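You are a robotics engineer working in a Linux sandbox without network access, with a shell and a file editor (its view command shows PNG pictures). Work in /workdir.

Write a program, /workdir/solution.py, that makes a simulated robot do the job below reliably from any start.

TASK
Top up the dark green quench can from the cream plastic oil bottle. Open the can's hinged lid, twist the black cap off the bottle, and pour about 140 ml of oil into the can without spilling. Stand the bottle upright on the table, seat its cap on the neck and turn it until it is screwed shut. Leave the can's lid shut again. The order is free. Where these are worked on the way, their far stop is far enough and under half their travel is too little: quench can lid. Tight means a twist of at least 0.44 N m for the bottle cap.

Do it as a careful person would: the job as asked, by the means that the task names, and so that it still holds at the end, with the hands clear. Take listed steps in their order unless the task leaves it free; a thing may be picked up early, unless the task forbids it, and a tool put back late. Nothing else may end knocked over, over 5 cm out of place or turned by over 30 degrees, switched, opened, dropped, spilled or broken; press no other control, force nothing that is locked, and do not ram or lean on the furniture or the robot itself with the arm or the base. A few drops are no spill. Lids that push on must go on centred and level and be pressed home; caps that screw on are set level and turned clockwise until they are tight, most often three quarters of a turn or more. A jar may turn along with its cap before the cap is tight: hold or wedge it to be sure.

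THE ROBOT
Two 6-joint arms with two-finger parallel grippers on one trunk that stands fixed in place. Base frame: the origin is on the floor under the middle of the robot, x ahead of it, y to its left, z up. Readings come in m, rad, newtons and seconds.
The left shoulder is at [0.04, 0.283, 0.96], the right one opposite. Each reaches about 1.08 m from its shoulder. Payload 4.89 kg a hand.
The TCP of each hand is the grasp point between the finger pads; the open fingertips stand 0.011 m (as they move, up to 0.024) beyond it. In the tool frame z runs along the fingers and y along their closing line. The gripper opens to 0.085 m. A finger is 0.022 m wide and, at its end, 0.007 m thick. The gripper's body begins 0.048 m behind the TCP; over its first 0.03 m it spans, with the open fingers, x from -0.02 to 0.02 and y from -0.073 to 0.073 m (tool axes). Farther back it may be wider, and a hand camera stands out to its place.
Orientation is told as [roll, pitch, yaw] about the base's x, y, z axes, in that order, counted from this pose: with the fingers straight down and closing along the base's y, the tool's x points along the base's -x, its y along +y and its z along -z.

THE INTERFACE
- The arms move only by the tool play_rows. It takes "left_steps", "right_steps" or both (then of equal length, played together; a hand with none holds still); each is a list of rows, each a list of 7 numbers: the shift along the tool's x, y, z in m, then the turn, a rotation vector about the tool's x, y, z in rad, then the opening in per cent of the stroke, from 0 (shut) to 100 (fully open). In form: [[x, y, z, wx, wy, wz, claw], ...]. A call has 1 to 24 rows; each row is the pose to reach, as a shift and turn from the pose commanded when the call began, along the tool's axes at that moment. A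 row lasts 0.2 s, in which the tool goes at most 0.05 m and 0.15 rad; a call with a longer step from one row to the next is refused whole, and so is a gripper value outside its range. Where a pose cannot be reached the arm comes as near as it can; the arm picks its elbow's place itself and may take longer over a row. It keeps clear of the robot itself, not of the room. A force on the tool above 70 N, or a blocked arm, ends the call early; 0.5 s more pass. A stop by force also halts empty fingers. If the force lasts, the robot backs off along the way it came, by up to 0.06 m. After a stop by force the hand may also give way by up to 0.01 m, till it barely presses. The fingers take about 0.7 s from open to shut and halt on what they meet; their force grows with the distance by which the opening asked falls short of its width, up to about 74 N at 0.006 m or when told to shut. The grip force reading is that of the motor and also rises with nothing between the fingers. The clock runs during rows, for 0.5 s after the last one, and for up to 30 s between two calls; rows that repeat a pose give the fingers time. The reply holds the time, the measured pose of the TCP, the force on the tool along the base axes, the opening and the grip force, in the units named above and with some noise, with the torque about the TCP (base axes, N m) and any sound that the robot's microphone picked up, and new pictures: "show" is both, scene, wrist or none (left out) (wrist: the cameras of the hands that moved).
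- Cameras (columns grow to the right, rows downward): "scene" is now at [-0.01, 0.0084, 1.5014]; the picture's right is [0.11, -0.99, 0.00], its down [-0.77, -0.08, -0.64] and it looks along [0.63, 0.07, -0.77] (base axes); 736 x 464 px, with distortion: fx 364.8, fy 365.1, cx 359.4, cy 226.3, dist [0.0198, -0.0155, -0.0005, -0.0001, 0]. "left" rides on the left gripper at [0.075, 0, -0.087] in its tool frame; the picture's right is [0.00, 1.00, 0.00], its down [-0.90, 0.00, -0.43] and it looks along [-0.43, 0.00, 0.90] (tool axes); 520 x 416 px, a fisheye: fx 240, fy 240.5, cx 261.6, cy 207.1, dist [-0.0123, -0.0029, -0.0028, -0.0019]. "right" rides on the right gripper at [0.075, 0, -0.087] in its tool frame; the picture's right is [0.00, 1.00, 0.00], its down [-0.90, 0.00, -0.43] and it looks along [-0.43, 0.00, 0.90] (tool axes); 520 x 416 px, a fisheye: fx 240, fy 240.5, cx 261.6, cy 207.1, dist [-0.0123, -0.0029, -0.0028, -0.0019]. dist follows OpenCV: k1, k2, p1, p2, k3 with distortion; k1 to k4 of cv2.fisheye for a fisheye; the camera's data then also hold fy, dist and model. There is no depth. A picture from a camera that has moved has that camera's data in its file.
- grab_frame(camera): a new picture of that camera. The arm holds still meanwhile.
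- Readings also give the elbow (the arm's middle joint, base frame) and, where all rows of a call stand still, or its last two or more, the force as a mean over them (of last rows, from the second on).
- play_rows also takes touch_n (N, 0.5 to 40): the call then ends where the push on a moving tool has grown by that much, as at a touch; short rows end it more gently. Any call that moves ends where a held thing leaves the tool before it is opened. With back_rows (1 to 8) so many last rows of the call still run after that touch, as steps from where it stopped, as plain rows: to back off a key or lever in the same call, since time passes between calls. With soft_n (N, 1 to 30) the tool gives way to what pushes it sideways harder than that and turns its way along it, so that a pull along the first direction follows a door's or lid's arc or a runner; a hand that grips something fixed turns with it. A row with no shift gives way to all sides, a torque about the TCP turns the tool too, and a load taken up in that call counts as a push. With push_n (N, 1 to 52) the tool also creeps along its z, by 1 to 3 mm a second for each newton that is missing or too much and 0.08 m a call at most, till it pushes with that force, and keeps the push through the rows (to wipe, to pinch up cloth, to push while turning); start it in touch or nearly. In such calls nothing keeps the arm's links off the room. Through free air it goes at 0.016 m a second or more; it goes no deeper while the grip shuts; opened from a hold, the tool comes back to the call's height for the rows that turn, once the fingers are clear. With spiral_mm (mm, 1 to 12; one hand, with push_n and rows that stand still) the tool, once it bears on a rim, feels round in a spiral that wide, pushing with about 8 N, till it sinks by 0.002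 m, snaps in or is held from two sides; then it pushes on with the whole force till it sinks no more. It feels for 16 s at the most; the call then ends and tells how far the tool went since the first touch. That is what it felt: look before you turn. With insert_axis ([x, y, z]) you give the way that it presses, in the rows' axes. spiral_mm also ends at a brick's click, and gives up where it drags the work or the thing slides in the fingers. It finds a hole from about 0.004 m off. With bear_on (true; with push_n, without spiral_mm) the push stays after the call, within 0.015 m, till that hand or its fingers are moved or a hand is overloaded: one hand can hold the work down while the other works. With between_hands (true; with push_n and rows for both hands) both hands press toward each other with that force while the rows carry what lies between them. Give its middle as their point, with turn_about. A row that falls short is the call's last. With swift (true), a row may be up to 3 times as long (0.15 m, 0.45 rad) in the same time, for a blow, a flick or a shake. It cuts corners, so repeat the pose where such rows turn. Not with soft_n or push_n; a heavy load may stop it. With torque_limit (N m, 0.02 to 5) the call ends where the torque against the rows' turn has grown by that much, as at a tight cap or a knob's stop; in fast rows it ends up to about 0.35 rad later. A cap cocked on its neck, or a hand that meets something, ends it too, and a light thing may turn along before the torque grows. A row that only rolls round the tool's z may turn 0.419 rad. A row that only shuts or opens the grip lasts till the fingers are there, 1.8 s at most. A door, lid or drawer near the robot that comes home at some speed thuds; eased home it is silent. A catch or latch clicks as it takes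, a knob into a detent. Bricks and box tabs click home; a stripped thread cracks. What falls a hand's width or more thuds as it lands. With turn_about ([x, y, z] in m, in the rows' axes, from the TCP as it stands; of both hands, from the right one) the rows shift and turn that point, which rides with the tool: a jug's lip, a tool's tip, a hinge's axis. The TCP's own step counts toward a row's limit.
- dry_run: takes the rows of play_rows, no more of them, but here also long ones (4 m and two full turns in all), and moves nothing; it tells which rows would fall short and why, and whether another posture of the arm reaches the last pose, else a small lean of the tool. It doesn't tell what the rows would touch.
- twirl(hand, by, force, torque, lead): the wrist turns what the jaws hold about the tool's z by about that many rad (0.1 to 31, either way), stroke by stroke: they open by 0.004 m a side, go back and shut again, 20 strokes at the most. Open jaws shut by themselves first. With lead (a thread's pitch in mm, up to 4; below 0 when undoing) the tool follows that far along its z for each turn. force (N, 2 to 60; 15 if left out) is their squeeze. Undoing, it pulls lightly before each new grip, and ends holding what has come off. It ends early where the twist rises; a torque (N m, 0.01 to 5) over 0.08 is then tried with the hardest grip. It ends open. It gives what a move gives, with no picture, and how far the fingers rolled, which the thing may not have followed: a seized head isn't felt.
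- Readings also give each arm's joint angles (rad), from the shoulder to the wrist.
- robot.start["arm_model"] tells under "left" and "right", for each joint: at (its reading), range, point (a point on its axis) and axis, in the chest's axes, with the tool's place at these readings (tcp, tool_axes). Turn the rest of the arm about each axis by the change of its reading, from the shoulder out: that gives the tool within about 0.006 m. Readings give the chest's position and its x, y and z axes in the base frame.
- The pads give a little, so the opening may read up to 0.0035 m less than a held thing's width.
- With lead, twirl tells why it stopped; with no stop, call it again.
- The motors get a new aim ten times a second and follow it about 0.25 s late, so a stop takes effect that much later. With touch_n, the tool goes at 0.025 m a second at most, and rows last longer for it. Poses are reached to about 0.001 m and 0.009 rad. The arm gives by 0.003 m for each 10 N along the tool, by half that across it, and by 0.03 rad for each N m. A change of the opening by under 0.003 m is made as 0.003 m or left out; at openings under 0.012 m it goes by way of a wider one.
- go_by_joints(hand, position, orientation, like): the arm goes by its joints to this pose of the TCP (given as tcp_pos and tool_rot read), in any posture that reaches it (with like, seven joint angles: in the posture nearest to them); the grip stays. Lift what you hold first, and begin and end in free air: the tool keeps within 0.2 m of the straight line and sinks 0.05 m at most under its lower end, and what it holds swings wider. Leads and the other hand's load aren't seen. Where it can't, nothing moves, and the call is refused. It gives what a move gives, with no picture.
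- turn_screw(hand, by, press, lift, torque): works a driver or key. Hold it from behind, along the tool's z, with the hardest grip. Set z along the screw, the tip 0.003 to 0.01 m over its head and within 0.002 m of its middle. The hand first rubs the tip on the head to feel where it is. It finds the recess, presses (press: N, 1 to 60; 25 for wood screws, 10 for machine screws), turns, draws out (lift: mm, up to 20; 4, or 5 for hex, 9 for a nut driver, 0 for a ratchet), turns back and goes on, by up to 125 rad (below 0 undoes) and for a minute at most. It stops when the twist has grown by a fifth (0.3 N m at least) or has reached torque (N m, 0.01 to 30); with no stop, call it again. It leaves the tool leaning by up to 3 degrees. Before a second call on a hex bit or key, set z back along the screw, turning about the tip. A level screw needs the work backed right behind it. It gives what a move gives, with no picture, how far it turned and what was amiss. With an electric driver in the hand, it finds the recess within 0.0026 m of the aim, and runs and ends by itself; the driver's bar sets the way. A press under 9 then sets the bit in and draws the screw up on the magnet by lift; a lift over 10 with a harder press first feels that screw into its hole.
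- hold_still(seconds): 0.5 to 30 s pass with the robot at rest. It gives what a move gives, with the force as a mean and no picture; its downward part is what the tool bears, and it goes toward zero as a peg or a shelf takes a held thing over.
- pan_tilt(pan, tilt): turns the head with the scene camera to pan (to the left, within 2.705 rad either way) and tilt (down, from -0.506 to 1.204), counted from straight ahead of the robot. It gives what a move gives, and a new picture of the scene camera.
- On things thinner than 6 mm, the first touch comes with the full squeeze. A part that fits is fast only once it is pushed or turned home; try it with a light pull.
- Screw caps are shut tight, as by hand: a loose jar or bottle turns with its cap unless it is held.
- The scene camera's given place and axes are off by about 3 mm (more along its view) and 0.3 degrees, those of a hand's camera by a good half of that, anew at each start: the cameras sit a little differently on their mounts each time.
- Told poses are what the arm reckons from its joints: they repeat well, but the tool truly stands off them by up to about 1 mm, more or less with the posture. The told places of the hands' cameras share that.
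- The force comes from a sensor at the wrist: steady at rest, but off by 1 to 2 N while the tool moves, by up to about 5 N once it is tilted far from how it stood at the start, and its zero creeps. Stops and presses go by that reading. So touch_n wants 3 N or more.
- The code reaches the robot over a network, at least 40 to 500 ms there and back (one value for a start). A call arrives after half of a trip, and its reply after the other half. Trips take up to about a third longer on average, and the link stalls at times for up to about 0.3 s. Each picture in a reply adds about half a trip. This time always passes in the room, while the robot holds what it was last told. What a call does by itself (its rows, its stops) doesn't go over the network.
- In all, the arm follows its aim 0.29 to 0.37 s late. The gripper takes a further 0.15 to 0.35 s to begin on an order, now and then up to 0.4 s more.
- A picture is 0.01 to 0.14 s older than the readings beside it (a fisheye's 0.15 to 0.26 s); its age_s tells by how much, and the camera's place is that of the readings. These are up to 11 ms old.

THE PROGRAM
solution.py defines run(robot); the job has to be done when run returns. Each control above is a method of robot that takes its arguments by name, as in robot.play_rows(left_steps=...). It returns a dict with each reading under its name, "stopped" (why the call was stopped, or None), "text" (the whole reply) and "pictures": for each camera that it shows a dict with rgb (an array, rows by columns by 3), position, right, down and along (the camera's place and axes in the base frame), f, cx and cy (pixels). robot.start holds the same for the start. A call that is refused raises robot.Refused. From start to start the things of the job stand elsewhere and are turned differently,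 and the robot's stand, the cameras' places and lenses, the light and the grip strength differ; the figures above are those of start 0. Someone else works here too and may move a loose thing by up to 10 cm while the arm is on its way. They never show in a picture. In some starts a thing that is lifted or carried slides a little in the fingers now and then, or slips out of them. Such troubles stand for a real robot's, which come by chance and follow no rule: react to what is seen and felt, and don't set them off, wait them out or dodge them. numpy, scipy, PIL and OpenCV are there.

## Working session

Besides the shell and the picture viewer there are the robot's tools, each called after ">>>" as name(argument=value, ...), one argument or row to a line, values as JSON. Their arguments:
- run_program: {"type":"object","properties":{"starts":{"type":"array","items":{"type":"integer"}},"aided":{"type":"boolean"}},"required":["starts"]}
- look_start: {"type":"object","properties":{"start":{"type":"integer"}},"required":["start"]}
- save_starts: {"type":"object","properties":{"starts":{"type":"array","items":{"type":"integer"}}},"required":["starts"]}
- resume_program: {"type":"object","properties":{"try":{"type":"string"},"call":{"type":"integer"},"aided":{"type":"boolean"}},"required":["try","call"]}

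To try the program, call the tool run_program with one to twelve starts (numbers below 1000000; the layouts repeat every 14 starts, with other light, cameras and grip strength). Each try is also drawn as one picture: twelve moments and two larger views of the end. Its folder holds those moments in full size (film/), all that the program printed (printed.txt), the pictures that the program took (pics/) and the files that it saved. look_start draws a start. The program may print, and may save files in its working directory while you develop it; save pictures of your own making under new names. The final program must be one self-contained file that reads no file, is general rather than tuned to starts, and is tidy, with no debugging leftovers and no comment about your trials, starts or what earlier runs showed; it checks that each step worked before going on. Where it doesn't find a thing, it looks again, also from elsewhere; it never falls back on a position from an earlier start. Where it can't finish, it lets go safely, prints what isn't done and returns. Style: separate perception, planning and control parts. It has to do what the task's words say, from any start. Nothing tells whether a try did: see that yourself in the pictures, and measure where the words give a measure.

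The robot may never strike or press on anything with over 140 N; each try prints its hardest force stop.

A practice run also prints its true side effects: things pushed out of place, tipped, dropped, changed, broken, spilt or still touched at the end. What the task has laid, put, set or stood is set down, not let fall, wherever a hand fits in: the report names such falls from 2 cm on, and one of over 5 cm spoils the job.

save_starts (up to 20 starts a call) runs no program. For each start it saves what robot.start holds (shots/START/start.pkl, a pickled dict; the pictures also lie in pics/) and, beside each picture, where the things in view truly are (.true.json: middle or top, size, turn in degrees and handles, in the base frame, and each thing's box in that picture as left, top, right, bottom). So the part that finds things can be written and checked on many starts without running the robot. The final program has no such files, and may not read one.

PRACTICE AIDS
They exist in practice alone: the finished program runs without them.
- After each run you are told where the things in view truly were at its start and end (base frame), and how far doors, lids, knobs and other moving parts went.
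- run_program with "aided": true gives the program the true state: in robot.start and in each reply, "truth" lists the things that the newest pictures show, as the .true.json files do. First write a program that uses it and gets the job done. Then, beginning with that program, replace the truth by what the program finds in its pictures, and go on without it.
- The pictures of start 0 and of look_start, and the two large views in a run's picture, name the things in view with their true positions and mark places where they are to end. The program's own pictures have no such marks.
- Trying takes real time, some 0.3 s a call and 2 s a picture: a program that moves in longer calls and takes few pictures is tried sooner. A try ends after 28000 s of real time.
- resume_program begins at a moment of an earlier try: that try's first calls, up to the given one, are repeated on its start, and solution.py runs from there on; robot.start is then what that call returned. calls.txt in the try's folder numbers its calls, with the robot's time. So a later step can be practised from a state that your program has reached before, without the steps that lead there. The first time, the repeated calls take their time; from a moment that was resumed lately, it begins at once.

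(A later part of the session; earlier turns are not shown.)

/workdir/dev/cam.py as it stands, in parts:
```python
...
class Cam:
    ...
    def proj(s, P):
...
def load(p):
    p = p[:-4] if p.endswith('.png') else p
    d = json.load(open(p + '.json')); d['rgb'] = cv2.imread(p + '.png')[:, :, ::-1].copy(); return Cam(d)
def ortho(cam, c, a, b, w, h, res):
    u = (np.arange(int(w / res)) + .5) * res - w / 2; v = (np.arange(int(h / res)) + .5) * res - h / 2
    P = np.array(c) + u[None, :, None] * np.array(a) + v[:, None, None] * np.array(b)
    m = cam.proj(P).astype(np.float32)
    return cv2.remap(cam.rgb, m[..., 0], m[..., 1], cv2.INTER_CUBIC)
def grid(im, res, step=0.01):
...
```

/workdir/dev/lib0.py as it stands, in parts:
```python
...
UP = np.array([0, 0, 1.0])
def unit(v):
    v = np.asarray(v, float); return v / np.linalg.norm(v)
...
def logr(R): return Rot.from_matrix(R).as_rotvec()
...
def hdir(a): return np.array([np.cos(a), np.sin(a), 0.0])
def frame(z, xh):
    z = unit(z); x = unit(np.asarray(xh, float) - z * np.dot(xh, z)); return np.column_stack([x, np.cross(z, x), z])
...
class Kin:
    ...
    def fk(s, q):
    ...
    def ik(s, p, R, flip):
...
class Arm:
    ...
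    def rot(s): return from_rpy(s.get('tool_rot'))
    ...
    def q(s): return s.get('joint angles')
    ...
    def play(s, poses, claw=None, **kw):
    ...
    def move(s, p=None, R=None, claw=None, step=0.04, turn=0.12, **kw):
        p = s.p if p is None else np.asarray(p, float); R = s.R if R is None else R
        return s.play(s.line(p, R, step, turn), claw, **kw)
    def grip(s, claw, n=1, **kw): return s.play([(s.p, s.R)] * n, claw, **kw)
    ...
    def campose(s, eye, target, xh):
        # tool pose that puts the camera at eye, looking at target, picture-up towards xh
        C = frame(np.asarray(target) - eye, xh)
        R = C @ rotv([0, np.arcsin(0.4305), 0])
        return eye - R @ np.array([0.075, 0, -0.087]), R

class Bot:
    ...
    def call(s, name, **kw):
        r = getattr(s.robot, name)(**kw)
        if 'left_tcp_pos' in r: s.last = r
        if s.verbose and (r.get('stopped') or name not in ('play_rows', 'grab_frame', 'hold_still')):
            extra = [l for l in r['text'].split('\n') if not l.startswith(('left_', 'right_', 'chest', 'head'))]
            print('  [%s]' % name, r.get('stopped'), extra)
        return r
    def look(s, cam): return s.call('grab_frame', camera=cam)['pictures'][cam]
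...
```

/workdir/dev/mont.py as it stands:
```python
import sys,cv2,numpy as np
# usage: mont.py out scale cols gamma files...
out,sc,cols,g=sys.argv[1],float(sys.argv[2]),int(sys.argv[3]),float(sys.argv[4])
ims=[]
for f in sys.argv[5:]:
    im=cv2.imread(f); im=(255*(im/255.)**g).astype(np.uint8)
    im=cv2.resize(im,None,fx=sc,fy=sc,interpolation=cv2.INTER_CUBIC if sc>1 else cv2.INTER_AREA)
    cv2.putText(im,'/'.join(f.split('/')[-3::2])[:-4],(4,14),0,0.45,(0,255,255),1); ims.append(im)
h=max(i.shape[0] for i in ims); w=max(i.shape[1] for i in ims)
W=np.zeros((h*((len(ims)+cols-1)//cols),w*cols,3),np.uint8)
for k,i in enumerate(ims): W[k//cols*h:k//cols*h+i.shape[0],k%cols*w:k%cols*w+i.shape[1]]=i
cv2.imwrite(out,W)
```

>>> resume_program(
  try="runs/004_start0",
  call=86,
  aided=true,
)

```text
start 0: the program ran to its end; ended at 343 s after 103 calls; force stops 0; side effects: oil bottle is still touched; oil bottle/cap is still touched; picture: runs/005_start0/film.png
truly, at the start (base frame, m): quench can lid middle [0.589, -0.124, 0.976], turned to -0.0 degrees (shut 0.0, open 105.0); quenching oil bottle middle [0.659, 0.325, 0.889], turned -168.0 degrees; oil quench can middle [0.59, -0.126, 0.88], turned -156.0 degrees; welding table top [0.773, 0.01, 0.79], turned -90.0 degrees; bottle cap middle [0.659, 0.325, 0.983], turned -168.0 degrees
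truly, at the end (base frame, m): quench can lid middle [0.619, -0.191, 1.034], turned to 99.0 degrees (shut 0.0, open 105.0); quenching oil bottle middle [0.613, 0.006, 0.948], turned -174.0 degrees; oil quench can middle [0.59, -0.126, 0.88], turned -156.0 degrees; welding table top [0.773, 0.01, 0.79], turned -90.0 degrees; bottle cap middle [0.553, 0.074, 1.093], turned 94.0 degrees
truly, parts that move: quench can lid turns from 0 (shut) to 105 (open) degrees: -0 at the start, -0 to 99 on the way, 99 at the end
0.08  0.14  0.34] []
60 193.9 [ 1.76 -3.45 -3.23] 59.81 [-0.1   0.17  0.34] []
60 194.9 [ 1.79 -3.42 -3.22] 59.81 [-0.09  0.16  0.33] []
60 196.0 [ 1.78 -3.45 -3.16] 59.81 [-0.09  0.15  0.37] []
60 197.1 [ 1.79 -3.4  -3.23] 59.81 [-0.1   0.14  0.38] []
63 199.6 [ 1.96 -3.46 -3.11] 62.9 [-0.07  0.17  0.37] []
63 200.6 [ 1.94 -3.47 -3.14] 62.9 [-0.06  0.18  0.35] []
63 201.7 [ 1.93 -3.5  -3.11] 62.9 [-0.07  0.16  0.37] []
63 202.8 [ 1.93 -3.48 -3.12] 62.9 [-0.07  0.16  0.38] []
66 205.2 [ 1.87 -3.36 -3.06] 65.82 [-0.08  0.15  0.33] []
66 206.3 [ 1.87 -3.31 -3.08] 65.82 [-0.08  0.19  0.39] []
66 207.4 [ 1.87 -3.34 -3.06] 65.82 [-0.08  0.16  0.37] []
66 208.5 [ 1.84 -3.33 -3.03] 65.82 [-0.08  0.22  0.33] []
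69 210.9 [ 1.74 -3.29 -3.06] 68.92 [-0.08  0.16  0.31] []
69 212.0 [ 1.73 -3.26 -3.07] 68.92 [-0.08  0.15  0.34] []
69 213.1 [ 1.7  -3.29 -3.08] 68.92 [-0.07  0.16  0.33] []
69 214.2 [ 1.73 -3.26 -3.08] 68.92 [-0.07  0.18  0.37] []
72 216.6 [ 1.65 -3.15 -3.17] 71.89 [-0.07  0.19  0.3 ] []
72 217.7 [ 1.62 -3.13 -3.18] 71.89 [-0.07  0.14  0.3 ] []
72 218.8 [ 1.65 -3.15 -3.2 ] 71.89 [-0.08  0.14  0.34] []
72 219.8 [ 1.66 -3.12 -3.15] 71.89 [-0.07  0.15  0.29] []
75 222.3 [ 1.77 -3.38 -3.29] 74.99 [-0.07  0.11  0.37] []
75 223.3 [ 1.75 -3.36 -3.32] 74.99 [-0.08  0.13  0.31] []
75 224.4 [ 1.76 -3.38 -3.32] 74.99 [-0.07  0.15  0.32] []
75 225.5 [ 1.78 -3.4  -3.32] 74.99 [-0.08  0.11  0.32] []
78 227.9 [ 1.98 -3.4  -3.11] 77.68 [-0.06  0.16  0.31] []
78 229.0 [ 2.01 -3.41 -3.13] 77.68 [-0.07  0.13  0.33] []
78 230.1 [ 1.97 -3.41 -3.11] 77.68 [-0.07  0.14  0.36] []
78 231.2 [ 1.96 -3.39 -3.11] 77.68 [-0.07  0.14  0.32] []
81 233.6 [ 1.63 -3.49 -3.25] 80.89 [-0.05  0.11  0.36] []
81 234.7 [ 1.66 -3.46 -3.26] 80.89 [-0.04  0.14  0.32] []
81 235.8 [ 1.63 -3.45 -3.23] 80.89 [-0.04  0.16  0.38] []
81 236.9 [ 1.63 -3.46 -3.21] 80.89 [-0.05  0.14  0.36] []
60 239.3 [ 1.43 -3.12 -2.68]
50 242.4 [ 1.93 -3.29 -2.51]
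40 245.5 [ 1.65 -3.34 -2.6 ]
20 249.4 [ 1.73 -3.39 -2.46]
0 253.2 [ 1.69 -3.33 -2.53]
0 257.2 [ 1.89 -3.33 -2.76] [0.55, -0.18, 0.01]
0 265.9 [ 1.87 -3.32 -2.77] [0.58, -0.18, 0.05]
0 274.5 [ 1.87 -3.34 -2.75] [0.57, -0.2, 0.04]
0 283.1 [ 1.87 -3.34 -2.79] [0.57, -0.22, 0.04]
0 291.6 [ 1.87 -3.31 -2.81] [0.61, -0.22, -0.02]
0 300.2 [ 1.88 -3.32 -2.81] [0.58, -0.24, -0.03]
0 308.8 [ 1.89 -3.3  -2.85] [0.55, -0.22, -0.03]
0 317.4 [ 1.93 -3.32 -2.87] [0.6, -0.19, -0.01]
0 326.0 [ 1.91 -3.33 -2.86] [0.55, -0.2, -0.03]
0 334.5 [ 1.93 -3.34 -2.87] [0.51, -0.19, -0.02]
```

```bash
cd /workdir; head -8 runs/005_start0/printed.txt | cut -c1-250; P=runs/005_start0/pics; ls $P/*.png | xargs -n1 basename | tr '\n' ' '; python3 dev/mont.py pics/m.png 0.9 4 0.8 $(ls $P/*.png | head -6) $(ls $P/*.png | tail -n 10)
```

```text
0 174.8 [ 2.08 -3.38 -3.03]
0 177.4 [ 2.07 -3.36 -3.03]
20 183.3 [ 1.83 -3.08 -3.24] 19.87 [-0.07  0.09  0.28] []
40 186.7 [ 1.71 -3.21 -3.2 ] 39.92 [-0.07  0.17  0.33] []
50 189.3 [ 1.77 -3.37 -3.17] 49.78 [-0.08  0.17  0.35] []
55 191.4 [ 1.68 -3.29 -3.15] 54.82 [-0.08  0.14  0.34] []
60 193.9 [ 1.76 -3.45 -3.23] 59.81 [-0.1   0.17  0.34] []
60 194.9 [ 1.79 -3.42 -3.22] 59.81 [-0.09  0.16  0.33] []
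111_scene.png 113_left.png 114_right.png 116_right.png 117_left.png 120_right.png 122_right.png 138_left.png 139_right.png 146_left.png 147_right.png 153_left.png 154_right.png 161_left.png 162_right.png 168_left.png 169_right.png 176_left.png 177_right.png 183_left.png 184_right.png 191_left.png 192_right.png 208_left.png 209_right.png 212_right.png 
```

View /workdir/pics/m.png

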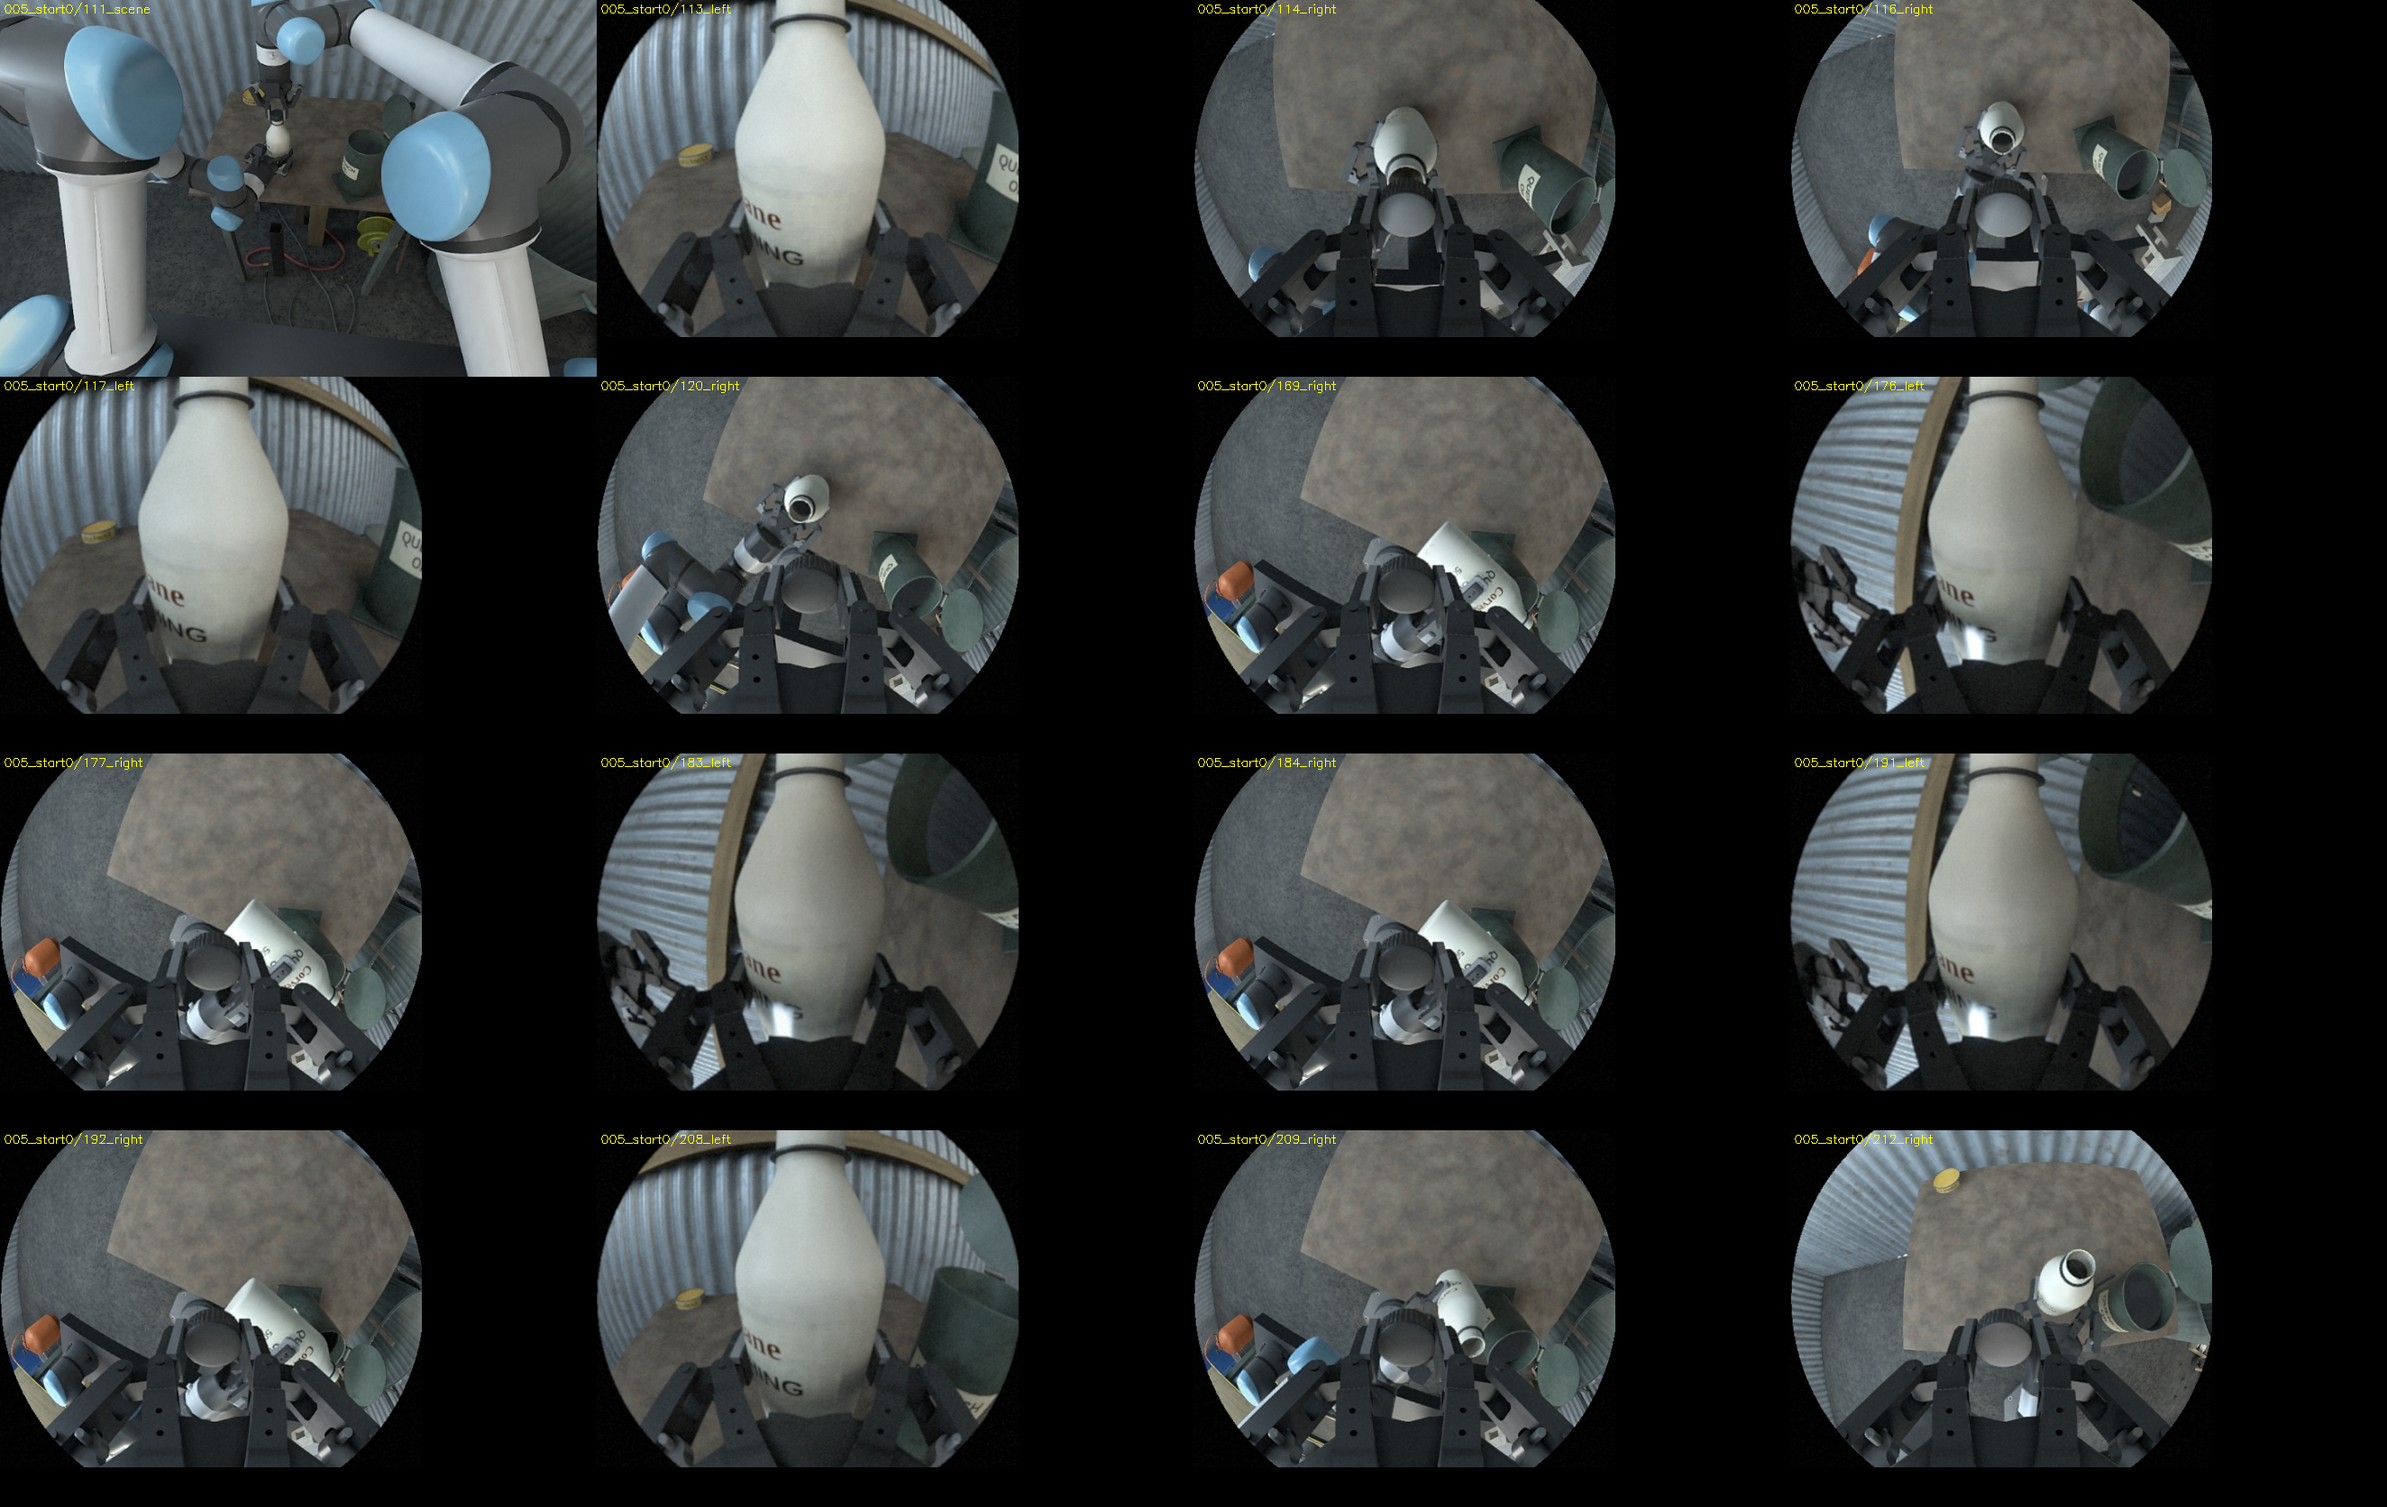

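```bash
cd /workdir/dev; cat >> lib0.py <<'EOF'
def jmove(arm, p, R, claw=None, speed=1.0):
    q0 = arm.kin.ik(arm.p, arm.R, arm.q[5] < 0); q1 = arm.kin.ik(np.asarray(p, float), R, arm.q[5] < 0)
    assert q1 is not None and np.all(q1 >= arm.kin.lim[:, 0]) and np.all(q1 <= arm.kin.lim[:, 1]), q1
    for n in range(1, 200):
        P = [arm.kin.fk(q0 + (q1 - q0) * k / n)[:2] for k in range(n + 1)]
        if all(np.linalg.norm(a[0] - c[0]) < 0.045 * speed and np.linalg.norm(logr(a[1].T @ c[1])) < 0.14 * speed for a, c in zip(P, P[1:])): break
    P = P[1:]
    for i in range(0, len(P), 18): r = arm.play(P[i:i + 18], claw)
    e = np.linalg.norm(arm.pos - p)
    if e > 0.004: print('SHORT', e, r['text'])
    return r
EOF
cat > e5.py <<'EOF'
def mean(b, side, s=2):
    r = b.call('hold_still', seconds=s); return np.array(r[side + '_mean force'])
def run(robot):
    b = Bot(robot); R = b.R; L = b.L
    np.set_printoptions(precision=4, suppress=True)
    can = np.array([0.59, -0.126, 0.97])
    R.move(R.p + [0, 0, 0.03], step=0.01)
    R.move(R.p + [0, 0, 0.12])
    p, Rr = R.campose(can + [0.0, 0.0, 0.25], can, [-1, 0, 0]); jmove(R, p, Rr); b.look('right')
    p, Rr = R.campose(can + [-0.09, 0.0, 0.20], can, [-1, 0, 0]); jmove(R, p, Rr); b.look('right')
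    p, Rr = R.campose(can + [0.11, 0.0, 0.17], can + [0.03, 0, 0], [-1, 0, 0]); jmove(R, p, Rr); b.look('right')
    d = hdir(np.radians(-100)); z = hdir(np.radians(-10))
    def pose(deg):
        t = np.radians(deg); ax = np.cos(t) * UP + np.sin(t) * d; e = np.cos(t) * d - np.sin(t) * UP
        back = np.interp(deg, [0, 50, 70], [0.12, 0.03, 0.015])
        h = np.interp(deg, [0, 50, 70, 90], [0.06, 0.055, 0.045, 0.035])
        lip = can - back * d + h * UP
        return lip - 0.0145 * e - 0.1006 * ax - 0.002 * z, frame(z, ax)
    L.move(L.p + [0, 0, 0.04], step=0.01)
    L.move(*pose(0), step=0.02)
    def noise():
        p0 = L.p.copy()
        F = []
        for i in range(6): r = L.grip(0, 3); F.append(r['left_mean force'][2])
        print('still rows', F); F = []
        for dv in ([0, 0, 0.004], [0, 0, -0.004], [0.004, 0, 0]):
            for i in range(8):
                r = L.play([(p0 + dv, L.R)] + [(p0, L.R)] * 2); F.append(float(mean(b, 'left', 0.5)[2]))
            print(dv, b.last['time_s'], F, np.mean(F)); F = []
    noise()
    a = 0
    for nxt in (60, 72, 74, 76, 78, 80, 82, 84):
        L.play([pose(x) for x in np.linspace(a, nxt, int(np.ceil((nxt - a) / 2.5)) + 1)[1:]]); a = nxt
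        for i in range(1 if a < 76 else 4):
            b.look('right'); t = b.last['time_s']
            f = mean(b, 'left', 2); print(a, t, f, np.degrees(np.arccos(L.rot[2, 0])).round(2), L.torque)
        b.look('left')
    for nxt in (60, 0):
        L.play([pose(x) for x in np.linspace(a, nxt, int(np.ceil((a - nxt) / 2.5)) + 1)[1:]]); a = nxt
        print(a, b.last['time_s'], mean(b, 'left', 1))
    b.look('right')
    noise()
    L.move(L.p + [0, 0.05, 0])
    p, Rr = R.campose(can + [-0.09, 0.0, 0.20], can, [-1, 0, 0]); jmove(R, p, Rr); b.look('right')
    p, Rr = R.campose(can + [0.0, 0.0, 0.25], can, [-1, 0, 0]); jmove(R, p, Rr); b.look('right')
EOF
cat lib0.py e5.py > ../solution.py
```

```text
(no output)
```

>>> resume_program(
  try="runs/004_start0",
  call=86,
  aided=true,
)

```text
start 0: the program crashed; ended at 175 s after 7 calls; force stops 0; side effects: oil bottle is still touched; oil bottle/cap is still touched; picture: runs/006_start0/film.png
truly, at the start (base frame, m): quench can lid middle [0.589, -0.124, 0.976], turned to -0.0 degrees (shut 0.0, open 105.0); quenching oil bottle middle [0.659, 0.325, 0.889], turned -168.0 degrees; oil quench can middle [0.59, -0.126, 0.88], turned -156.0 degrees; welding table top [0.773, 0.01, 0.79], turned -90.0 degrees; bottle cap middle [0.659, 0.325, 0.983], turned -168.0 degrees
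truly, at the end (base frame, m): quench can lid middle [0.619, -0.191, 1.034], turned to 99.0 degrees (shut 0.0, open 105.0); quenching oil bottle middle [0.642, 0.119, 0.89], turned 177.0 degrees; oil quench can middle [0.59, -0.126, 0.88], turned -156.0 degrees; welding table top [0.773, 0.01, 0.79], turned -90.0 degrees; bottle cap middle [0.573, -0.126, 1.069], turned -80.0 degrees; beeswax tin middle [0.997, 0.27, 0.801], turned -90.0 degrees
truly, parts that move: quench can lid turns from 0 (shut) to 105 (open) degrees: -0 at the start, -0 to 99 on the way, 99 at the end
Traceback (most recent call last):
  File "solution.py", line 145, in run
    p, Rr = R.campose(can + [0.11, 0.0, 0.17], can + [0.03, 0, 0], [-1, 0, 0]); jmove(R, p, Rr); b.look('right')
                                                                                ~~~~~^^^^^^^^^^
  File "solution.py", line 126, in jmove
    assert q1 is not None and np.all(q1 >= arm.kin.lim[:, 0]) and np.all(q1 <= arm.kin.lim[:, 1]), q1
           ^^^^^^^^^^^^^^^^^^^^^^^^^^^^^^^^^^^^^^^^^^^^^^^^^^^^^^^^^^^^^^^^^^^^^^^^^^^^^^^^^^^^^^
AssertionError: None
```

```bash
cd /workdir/dev; sed -i 's/R.campose(can + \[0.11, 0.0, 0.17\], can + \[0.03, 0, 0\], \[-1, 0, 0\])/R.campose(can + [0.11, 0.0, 0.19], can + [0.05, 0, 0], hdir(-0.2))/' e5.py; python3 - <<'EOF'
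from lib0 import *
d=pickle.load(open('../shots/0/start.pkl','rb')); k=Kin('right',d); can=np.array([0.59,-0.126,0.97])
for a in (-0.6,-0.2,0.2,0.6):
    p,R=Arm.campose(None,can+[0.11,0,0.19],can+[0.05,0,0],hdir(a)); print(p,R[:,2],k.ik(p,R,False))
EOF
```

```text
[ 0.64320004 -0.10837164  1.06172993] [ 0.06175527 -0.25095271 -0.96602744] [ 0.38162458  0.42920258  0.          1.26179878  1.65359819  1.82957369
 -2.1723042 ]
[ 0.63842395 -0.119712    1.06323817] [ 0.12974652 -0.08951434 -0.98749837] [ 0.31931487  0.32353949  0.          1.42710917  1.84664442  1.69684886
 -2.63290706]
[ 0.63842395 -0.132288    1.06323817] [ 0.12974652  0.08951434 -0.98749837] [ 0.2305918   0.26450672  0.          1.51835792  1.93041372  1.51327364
 -3.1021819 ]
[ 0.64320004 -0.14362836  1.06172993] [ 0.06175527  0.25095271 -0.96602744] [0.1403798  0.26292638 0.         1.52540968 1.88765431 1.32859186
 2.71127247]
```

```bash
cd /workdir/dev; sed -i 's/p, Rr = R.campose(can + \[0.11, 0.0, 0.19\].*hdir(-0.2))/p, Rr = can + [0.13, 0.06, 0.13], frame(-UP, hdir(-np.pi \/ 2))/' e5.py; grep -n "0.13, 0.06" e5.py; cat lib0.py e5.py > ../solution.py
```

```text
11:    p, Rr = can + [0.13, 0.06, 0.13], frame(-UP, hdir(-np.pi / 2)); jmove(R, p, Rr); b.look('right')
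```

>>> resume_program(
  try="runs/004_start0",
  call=86,
  aided=true,
)

```text
start 0: the program ran to its end; ended at 405 s after 191 calls; force stops 0; side effects: oil bottle is still touched; oil bottle/cap is still touched; picture: runs/007_start0/film.png
truly, at the start (base frame, m): quench can lid middle [0.589, -0.124, 0.976], turned to -0.0 degrees (shut 0.0, open 105.0); quenching oil bottle middle [0.659, 0.325, 0.889], turned -168.0 degrees; oil quench can middle [0.59, -0.126, 0.88], turned -156.0 degrees; welding table top [0.773, 0.01, 0.79], turned -90.0 degrees; bottle cap middle [0.659, 0.325, 0.983], turned -168.0 degrees
truly, at the end (base frame, m): quench can lid middle [0.619, -0.191, 1.034], turned to 99.0 degrees (shut 0.0, open 105.0); quenching oil bottle middle [0.613, 0.056, 0.948], turned -174.0 degrees; oil quench can middle [0.59, -0.126, 0.88], turned -156.0 degrees; welding table top [0.773, 0.01, 0.79], turned -90.0 degrees; bottle cap middle [0.618, -0.126, 1.104], turned -80.0 degrees
truly, parts that move: quench can lid turns from 0 (shut) to 105 (open) degrees: -0 at the start, -0 to 99 on the way, 99 at the end
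still rows [-2.96, -2.98, -3.0, -2.98, -2.96, -2.97]
[0, 0, 0.004] 208.6 [-2.87, -2.74, -2.99, -3.01, -2.86, -2.85, -2.74, -3.16] -2.9025
[0, 0, -0.004] 227.6 [-3.0, -3.16, -2.98, -3.03, -3.08, -3.05, -2.99, -3.27] -3.0700000000000003
[0.004, 0, 0] 246.6 [-2.78, -3.08, -3.04, -3.0, -2.9, -3.03, -2.96, -2.94] -2.9662499999999996
60 252.1 [ 1.54 -3.27 -3.37] 59.86 [-0.08  0.13  0.3 ]
72 256.6 [ 1.69 -3.24 -3.07] 71.89 [-0.08  0.2   0.28]
74 260.4 [ 1.56 -3.08 -2.93] 73.9 [-0.06  0.18  0.28]
76 264.1 [ 1.58 -3.22 -3.39] 75.79 [-0.07  0.09  0.29]
76 266.8 [ 1.56 -3.2  -3.4 ] 75.79 [-0.06  0.14  0.32]
76 269.5 [ 1.57 -3.23 -3.39] 75.79 [-0.07  0.11  0.33]
76 272.2 [ 1.58 -3.22 -3.38] 75.79 [-0.06  0.15  0.31]
78 275.9 [ 1.66 -3.3  -3.28] 78.03 [-0.04  0.14  0.32]
78 278.7 [ 1.67 -3.31 -3.25] 78.03 [-0.03  0.18  0.32]
78 281.4 [ 1.69 -3.29 -3.29] 78.03 [-0.03  0.16  0.36]
78 284.1 [ 1.68 -3.31 -3.28] 78.03 [-0.04  0.13  0.32]
80 287.8 [ 1.82 -3.23 -3.23] 79.69 [-0.04  0.15  0.31]
80 290.5 [ 1.88 -3.23 -3.25] 79.69 [-0.05  0.1   0.27]
80 293.2 [ 1.84 -3.2  -3.22] 79.69 [-0.04  0.14  0.29]
80 295.9 [ 1.82 -3.19 -3.26] 79.69 [-0.04  0.14  0.28]
82 299.7 [ 1.47 -3.26 -2.83] 81.81 [-0.03  0.19  0.35]
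82 302.4 [ 1.46 -3.25 -2.74] 81.81 [-0.02  0.19  0.35]
82 305.1 [ 1.47 -3.27 -2.68] 81.81 [-0.02  0.18  0.34]
82 307.8 [ 1.46 -3.25 -2.67] 81.81 [-0.02  0.16  0.36]
84 311.6 [ 1.81 -3.33 -2.99] 83.93 [-0.04  0.11  0.34]
84 314.3 [ 1.81 -3.34 -2.92] 83.93 [-0.05  0.08  0.34]
84 317.0 [ 1.84 -3.36 -2.84] 83.93 [-0.04  0.14  0.31]
84 319.7 [ 1.86 -3.36 -2.81] 83.93 [-0.05  0.11  0.34]
60 325.2 [ 1.56 -3.27 -2.08]
0 332.3 [ 1.61 -3.18 -1.98]
still rows [-1.97, -1.96, -1.99, -1.98, -1.99, -1.96]
[0, 0, 0.004] 360.7 [-1.92, -2.39, -2.16, -2.1, -2.44, -2.48, -2.23, -2.05] -2.22125
[0, 0, -0.004] 379.7 [-2.4, -2.62, -2.37, -2.65, -2.77, -2.49, -2.28, -2.17] -2.46875
[0.004, 0, 0] 398.7 [-2.45, -2.42, -2.22, -2.4, -2.35, -2.25, -2.31, -2.38] -2.3475
```

```bash
cd /workdir; P=runs/007_start0/pics; ls $P/*.png | xargs -n1 basename | tr '\n' ' '; python3 dev/mont.py pics/m.png 1.15 3 0.7 $(ls $P/*right.png | head -3) $(ls $P/*right.png | tail -n 11 | sed -n '1p;5p;8,11p') $(ls $P/*left.png | tail -n 3)
```

```text
112_scene.png 118_right.png 120_right.png 122_right.png 187_right.png 189_left.png 191_right.png 193_left.png 195_right.png 197_left.png 199_right.png 202_right.png 204_right.png 206_right.png 208_left.png 210_right.png 212_right.png 215_right.png 217_right.png 219_left.png 221_right.png 223_right.png 225_right.png 227_right.png 230_left.png 232_right.png 234_right.png 236_right.png 238_right.png 240_left.png 242_right.png 244_right.png 247_right.png 249_right.png 251_left.png 257_right.png 317_right.png 319_right.png 
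```

View /workdir/pics/m.png

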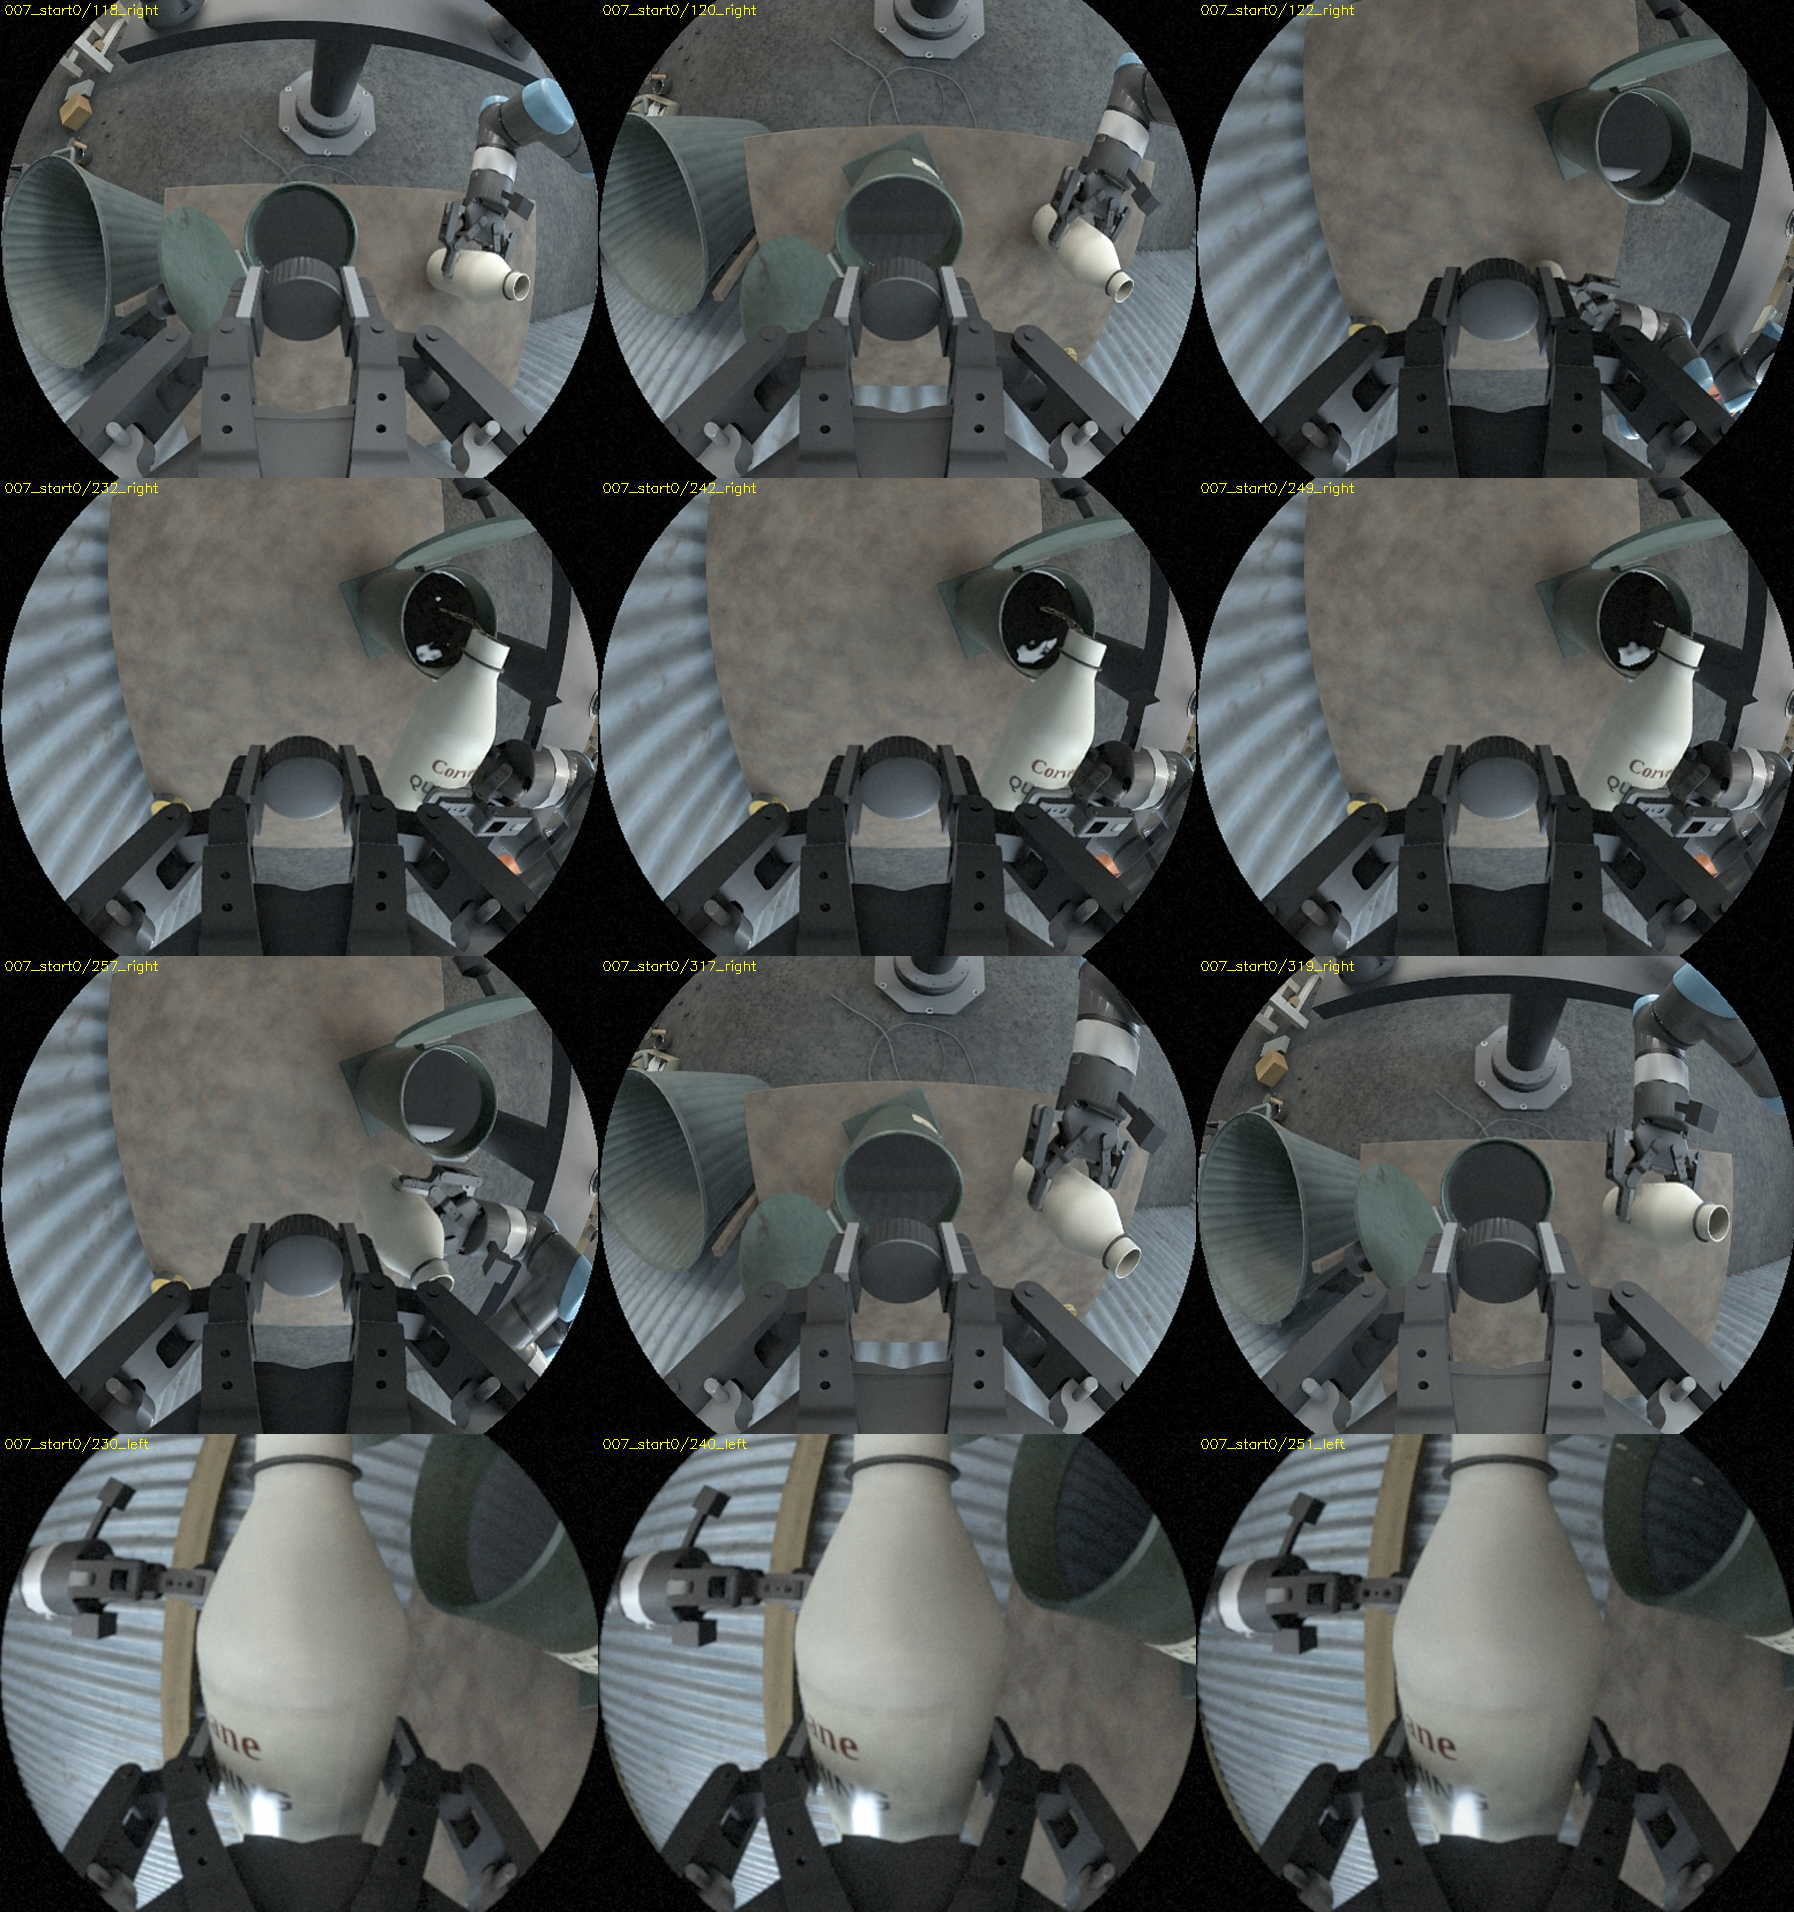

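```bash
cd /workdir/dev; python3 - <<'EOF'
from cam import *
P='../runs/007_start0/pics/'
can=np.array([0.590,-0.126])
def unwrap(c,r=0.048):
    a0=np.arctan2(can[1]-c.o[1],can[0]-c.o[0]); a=a0+np.linspace(-1.6,1.6,400); z=np.arange(0.98,0.88,-0.00025)
    Pt=np.stack([can[0]+r*np.cos(a)[None]+0*z[:,None],can[1]+r*np.sin(a)[None]+0*z[:,None],z[:,None]+0*a[None]],-1)
    m=c.proj(Pt).astype(np.float32); im=cv2.remap(c.rgb,m[...,0],m[...,1],cv2.INTER_CUBIC)
    im=np.clip(im*2.5,0,255).astype(np.uint8); im[::40,::4]=(255,255,0); return im
rows=[np.hstack([unwrap(load(P+f)) for f in r]) for r in (['122_right','232_right','249_right','257_right'],['120_right','317_right','230_left','251_left'])]
o=[grid(ortho(load(P+f),[0.59,-0.126,0.97],[0,1,0],[1,0,0],0.12,0.12,0.0003),0.0003) for f in ['118_right','319_right','122_right']]+[grid(ortho(load('../runs/003_start0/pics/059_right'),[0.59,-0.126,0.97],[0,1,0],[1,0,0],0.12,0.12,0.0003),0.0003)]
rows.append(np.hstack([cv2.resize(x,(400,400)) for x in o]))
cv2.imwrite('../pics/m.png',np.vstack(rows)[:,:,::-1])
EOF
```

```text
(no output)
```

View /workdir/pics/m.png

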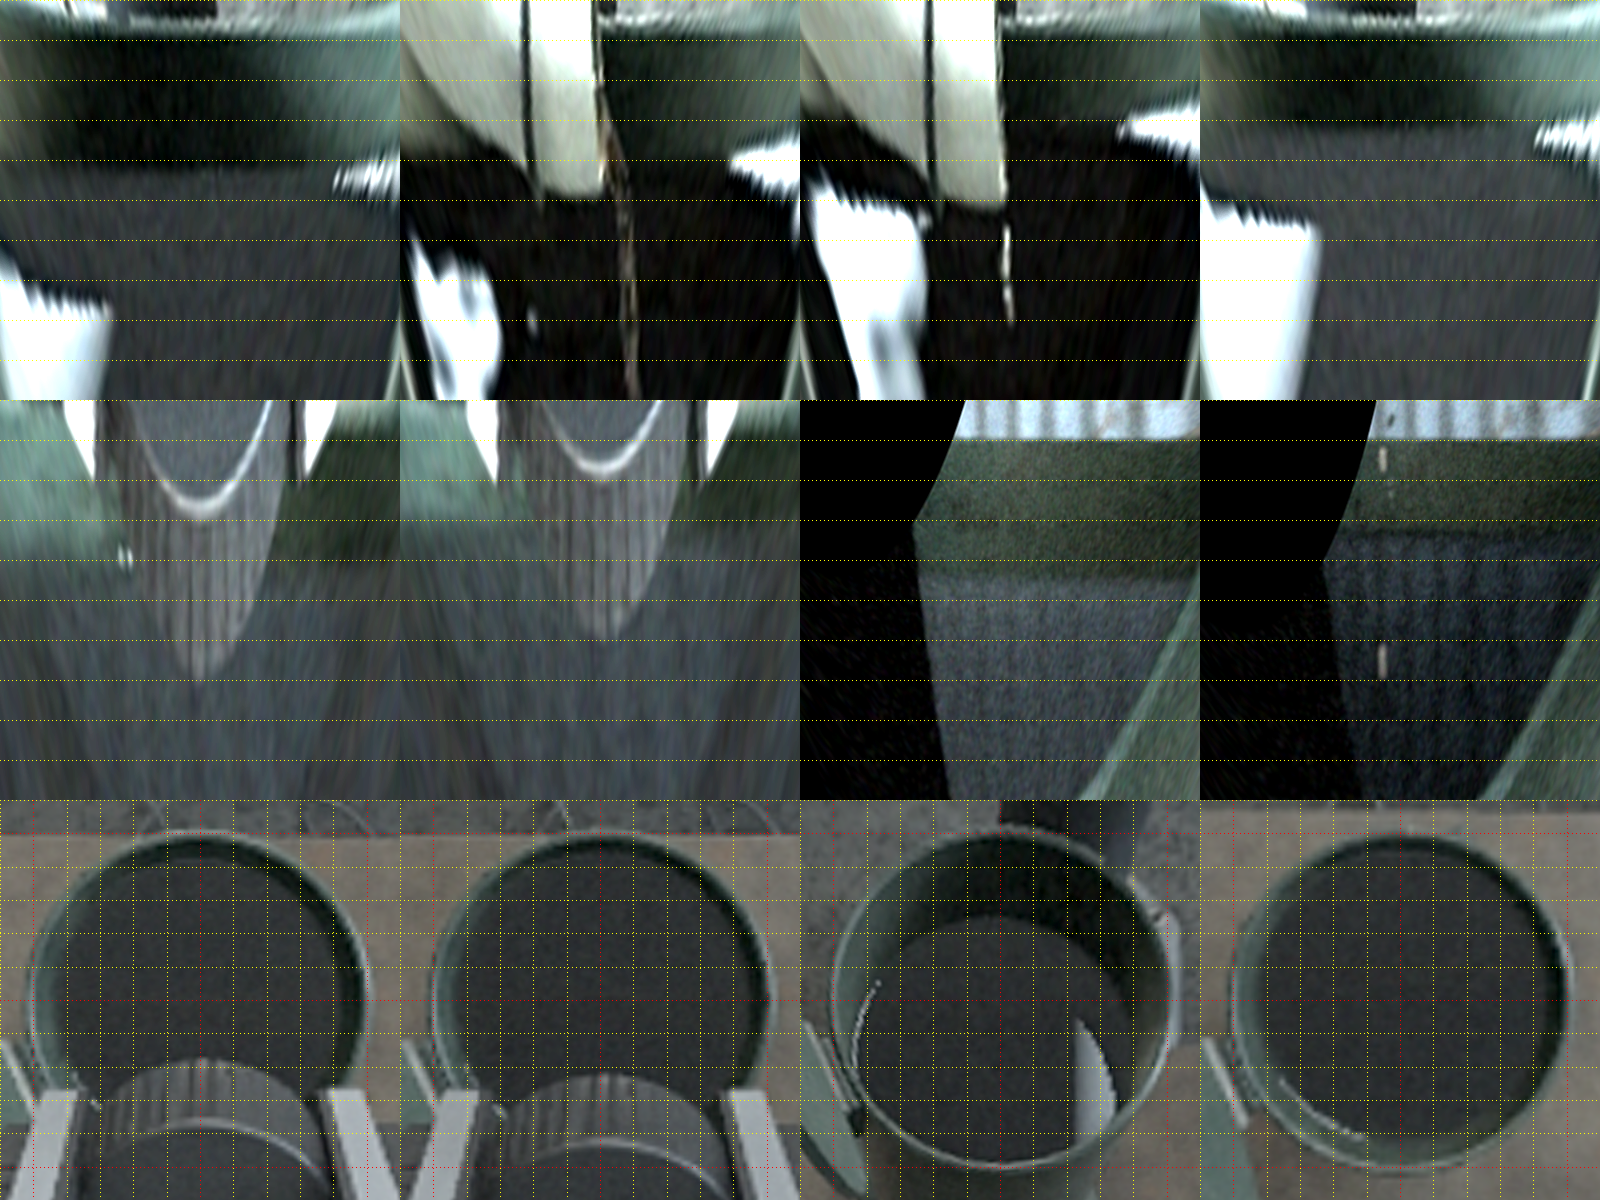

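```bash
cd /workdir/dev; python3 - <<'EOF'
from cam import *
from lib0 import *
can=np.array([0.59,-0.126,0.97])
c=load('../runs/007_start0/pics/230_left'); p=can+[0.13,0.06,0.13]; R=frame(-UP,hdir(-np.pi/2))
a=grid(ortho(c,p-0.10*R[:,2],R[:,0],R[:,2],0.24,0.30,0.0004),0.0004)
c=load('../runs/004_start0/pics/094_right'); p=np.array([0.6403,0.1201,0.888]); R=frame(hdir(np.radians(-20)),UP)
b=grid(ortho(c,p-0.10*R[:,2],R[:,1],R[:,2],0.24,0.30,0.0004),0.0004)
b2=grid(ortho(c,p-0.10*R[:,2]+0.085*UP,R[:,1],R[:,2],0.12,0.30,0.0004),0.0004)
c=load('../runs/003_start0/pics/005_right'); k=np.array([0.578,-0.099,1.0]); h=unit([0.036,-0.081,0]); d=unit(k-c.o); ax=np.cross(UP,h)
e=grid(ortho(c,k,ax,UP*-1,0.06,0.15,0.0002),0.0002)
print(np.degrees(np.arcsin(d[2])))
cv2.imwrite('../pics/m.png',np.hstack([x[:749] for x in (a,b,b2,e)])[:,:,::-1])
EOF
```

```text
-29.2388712307832
```

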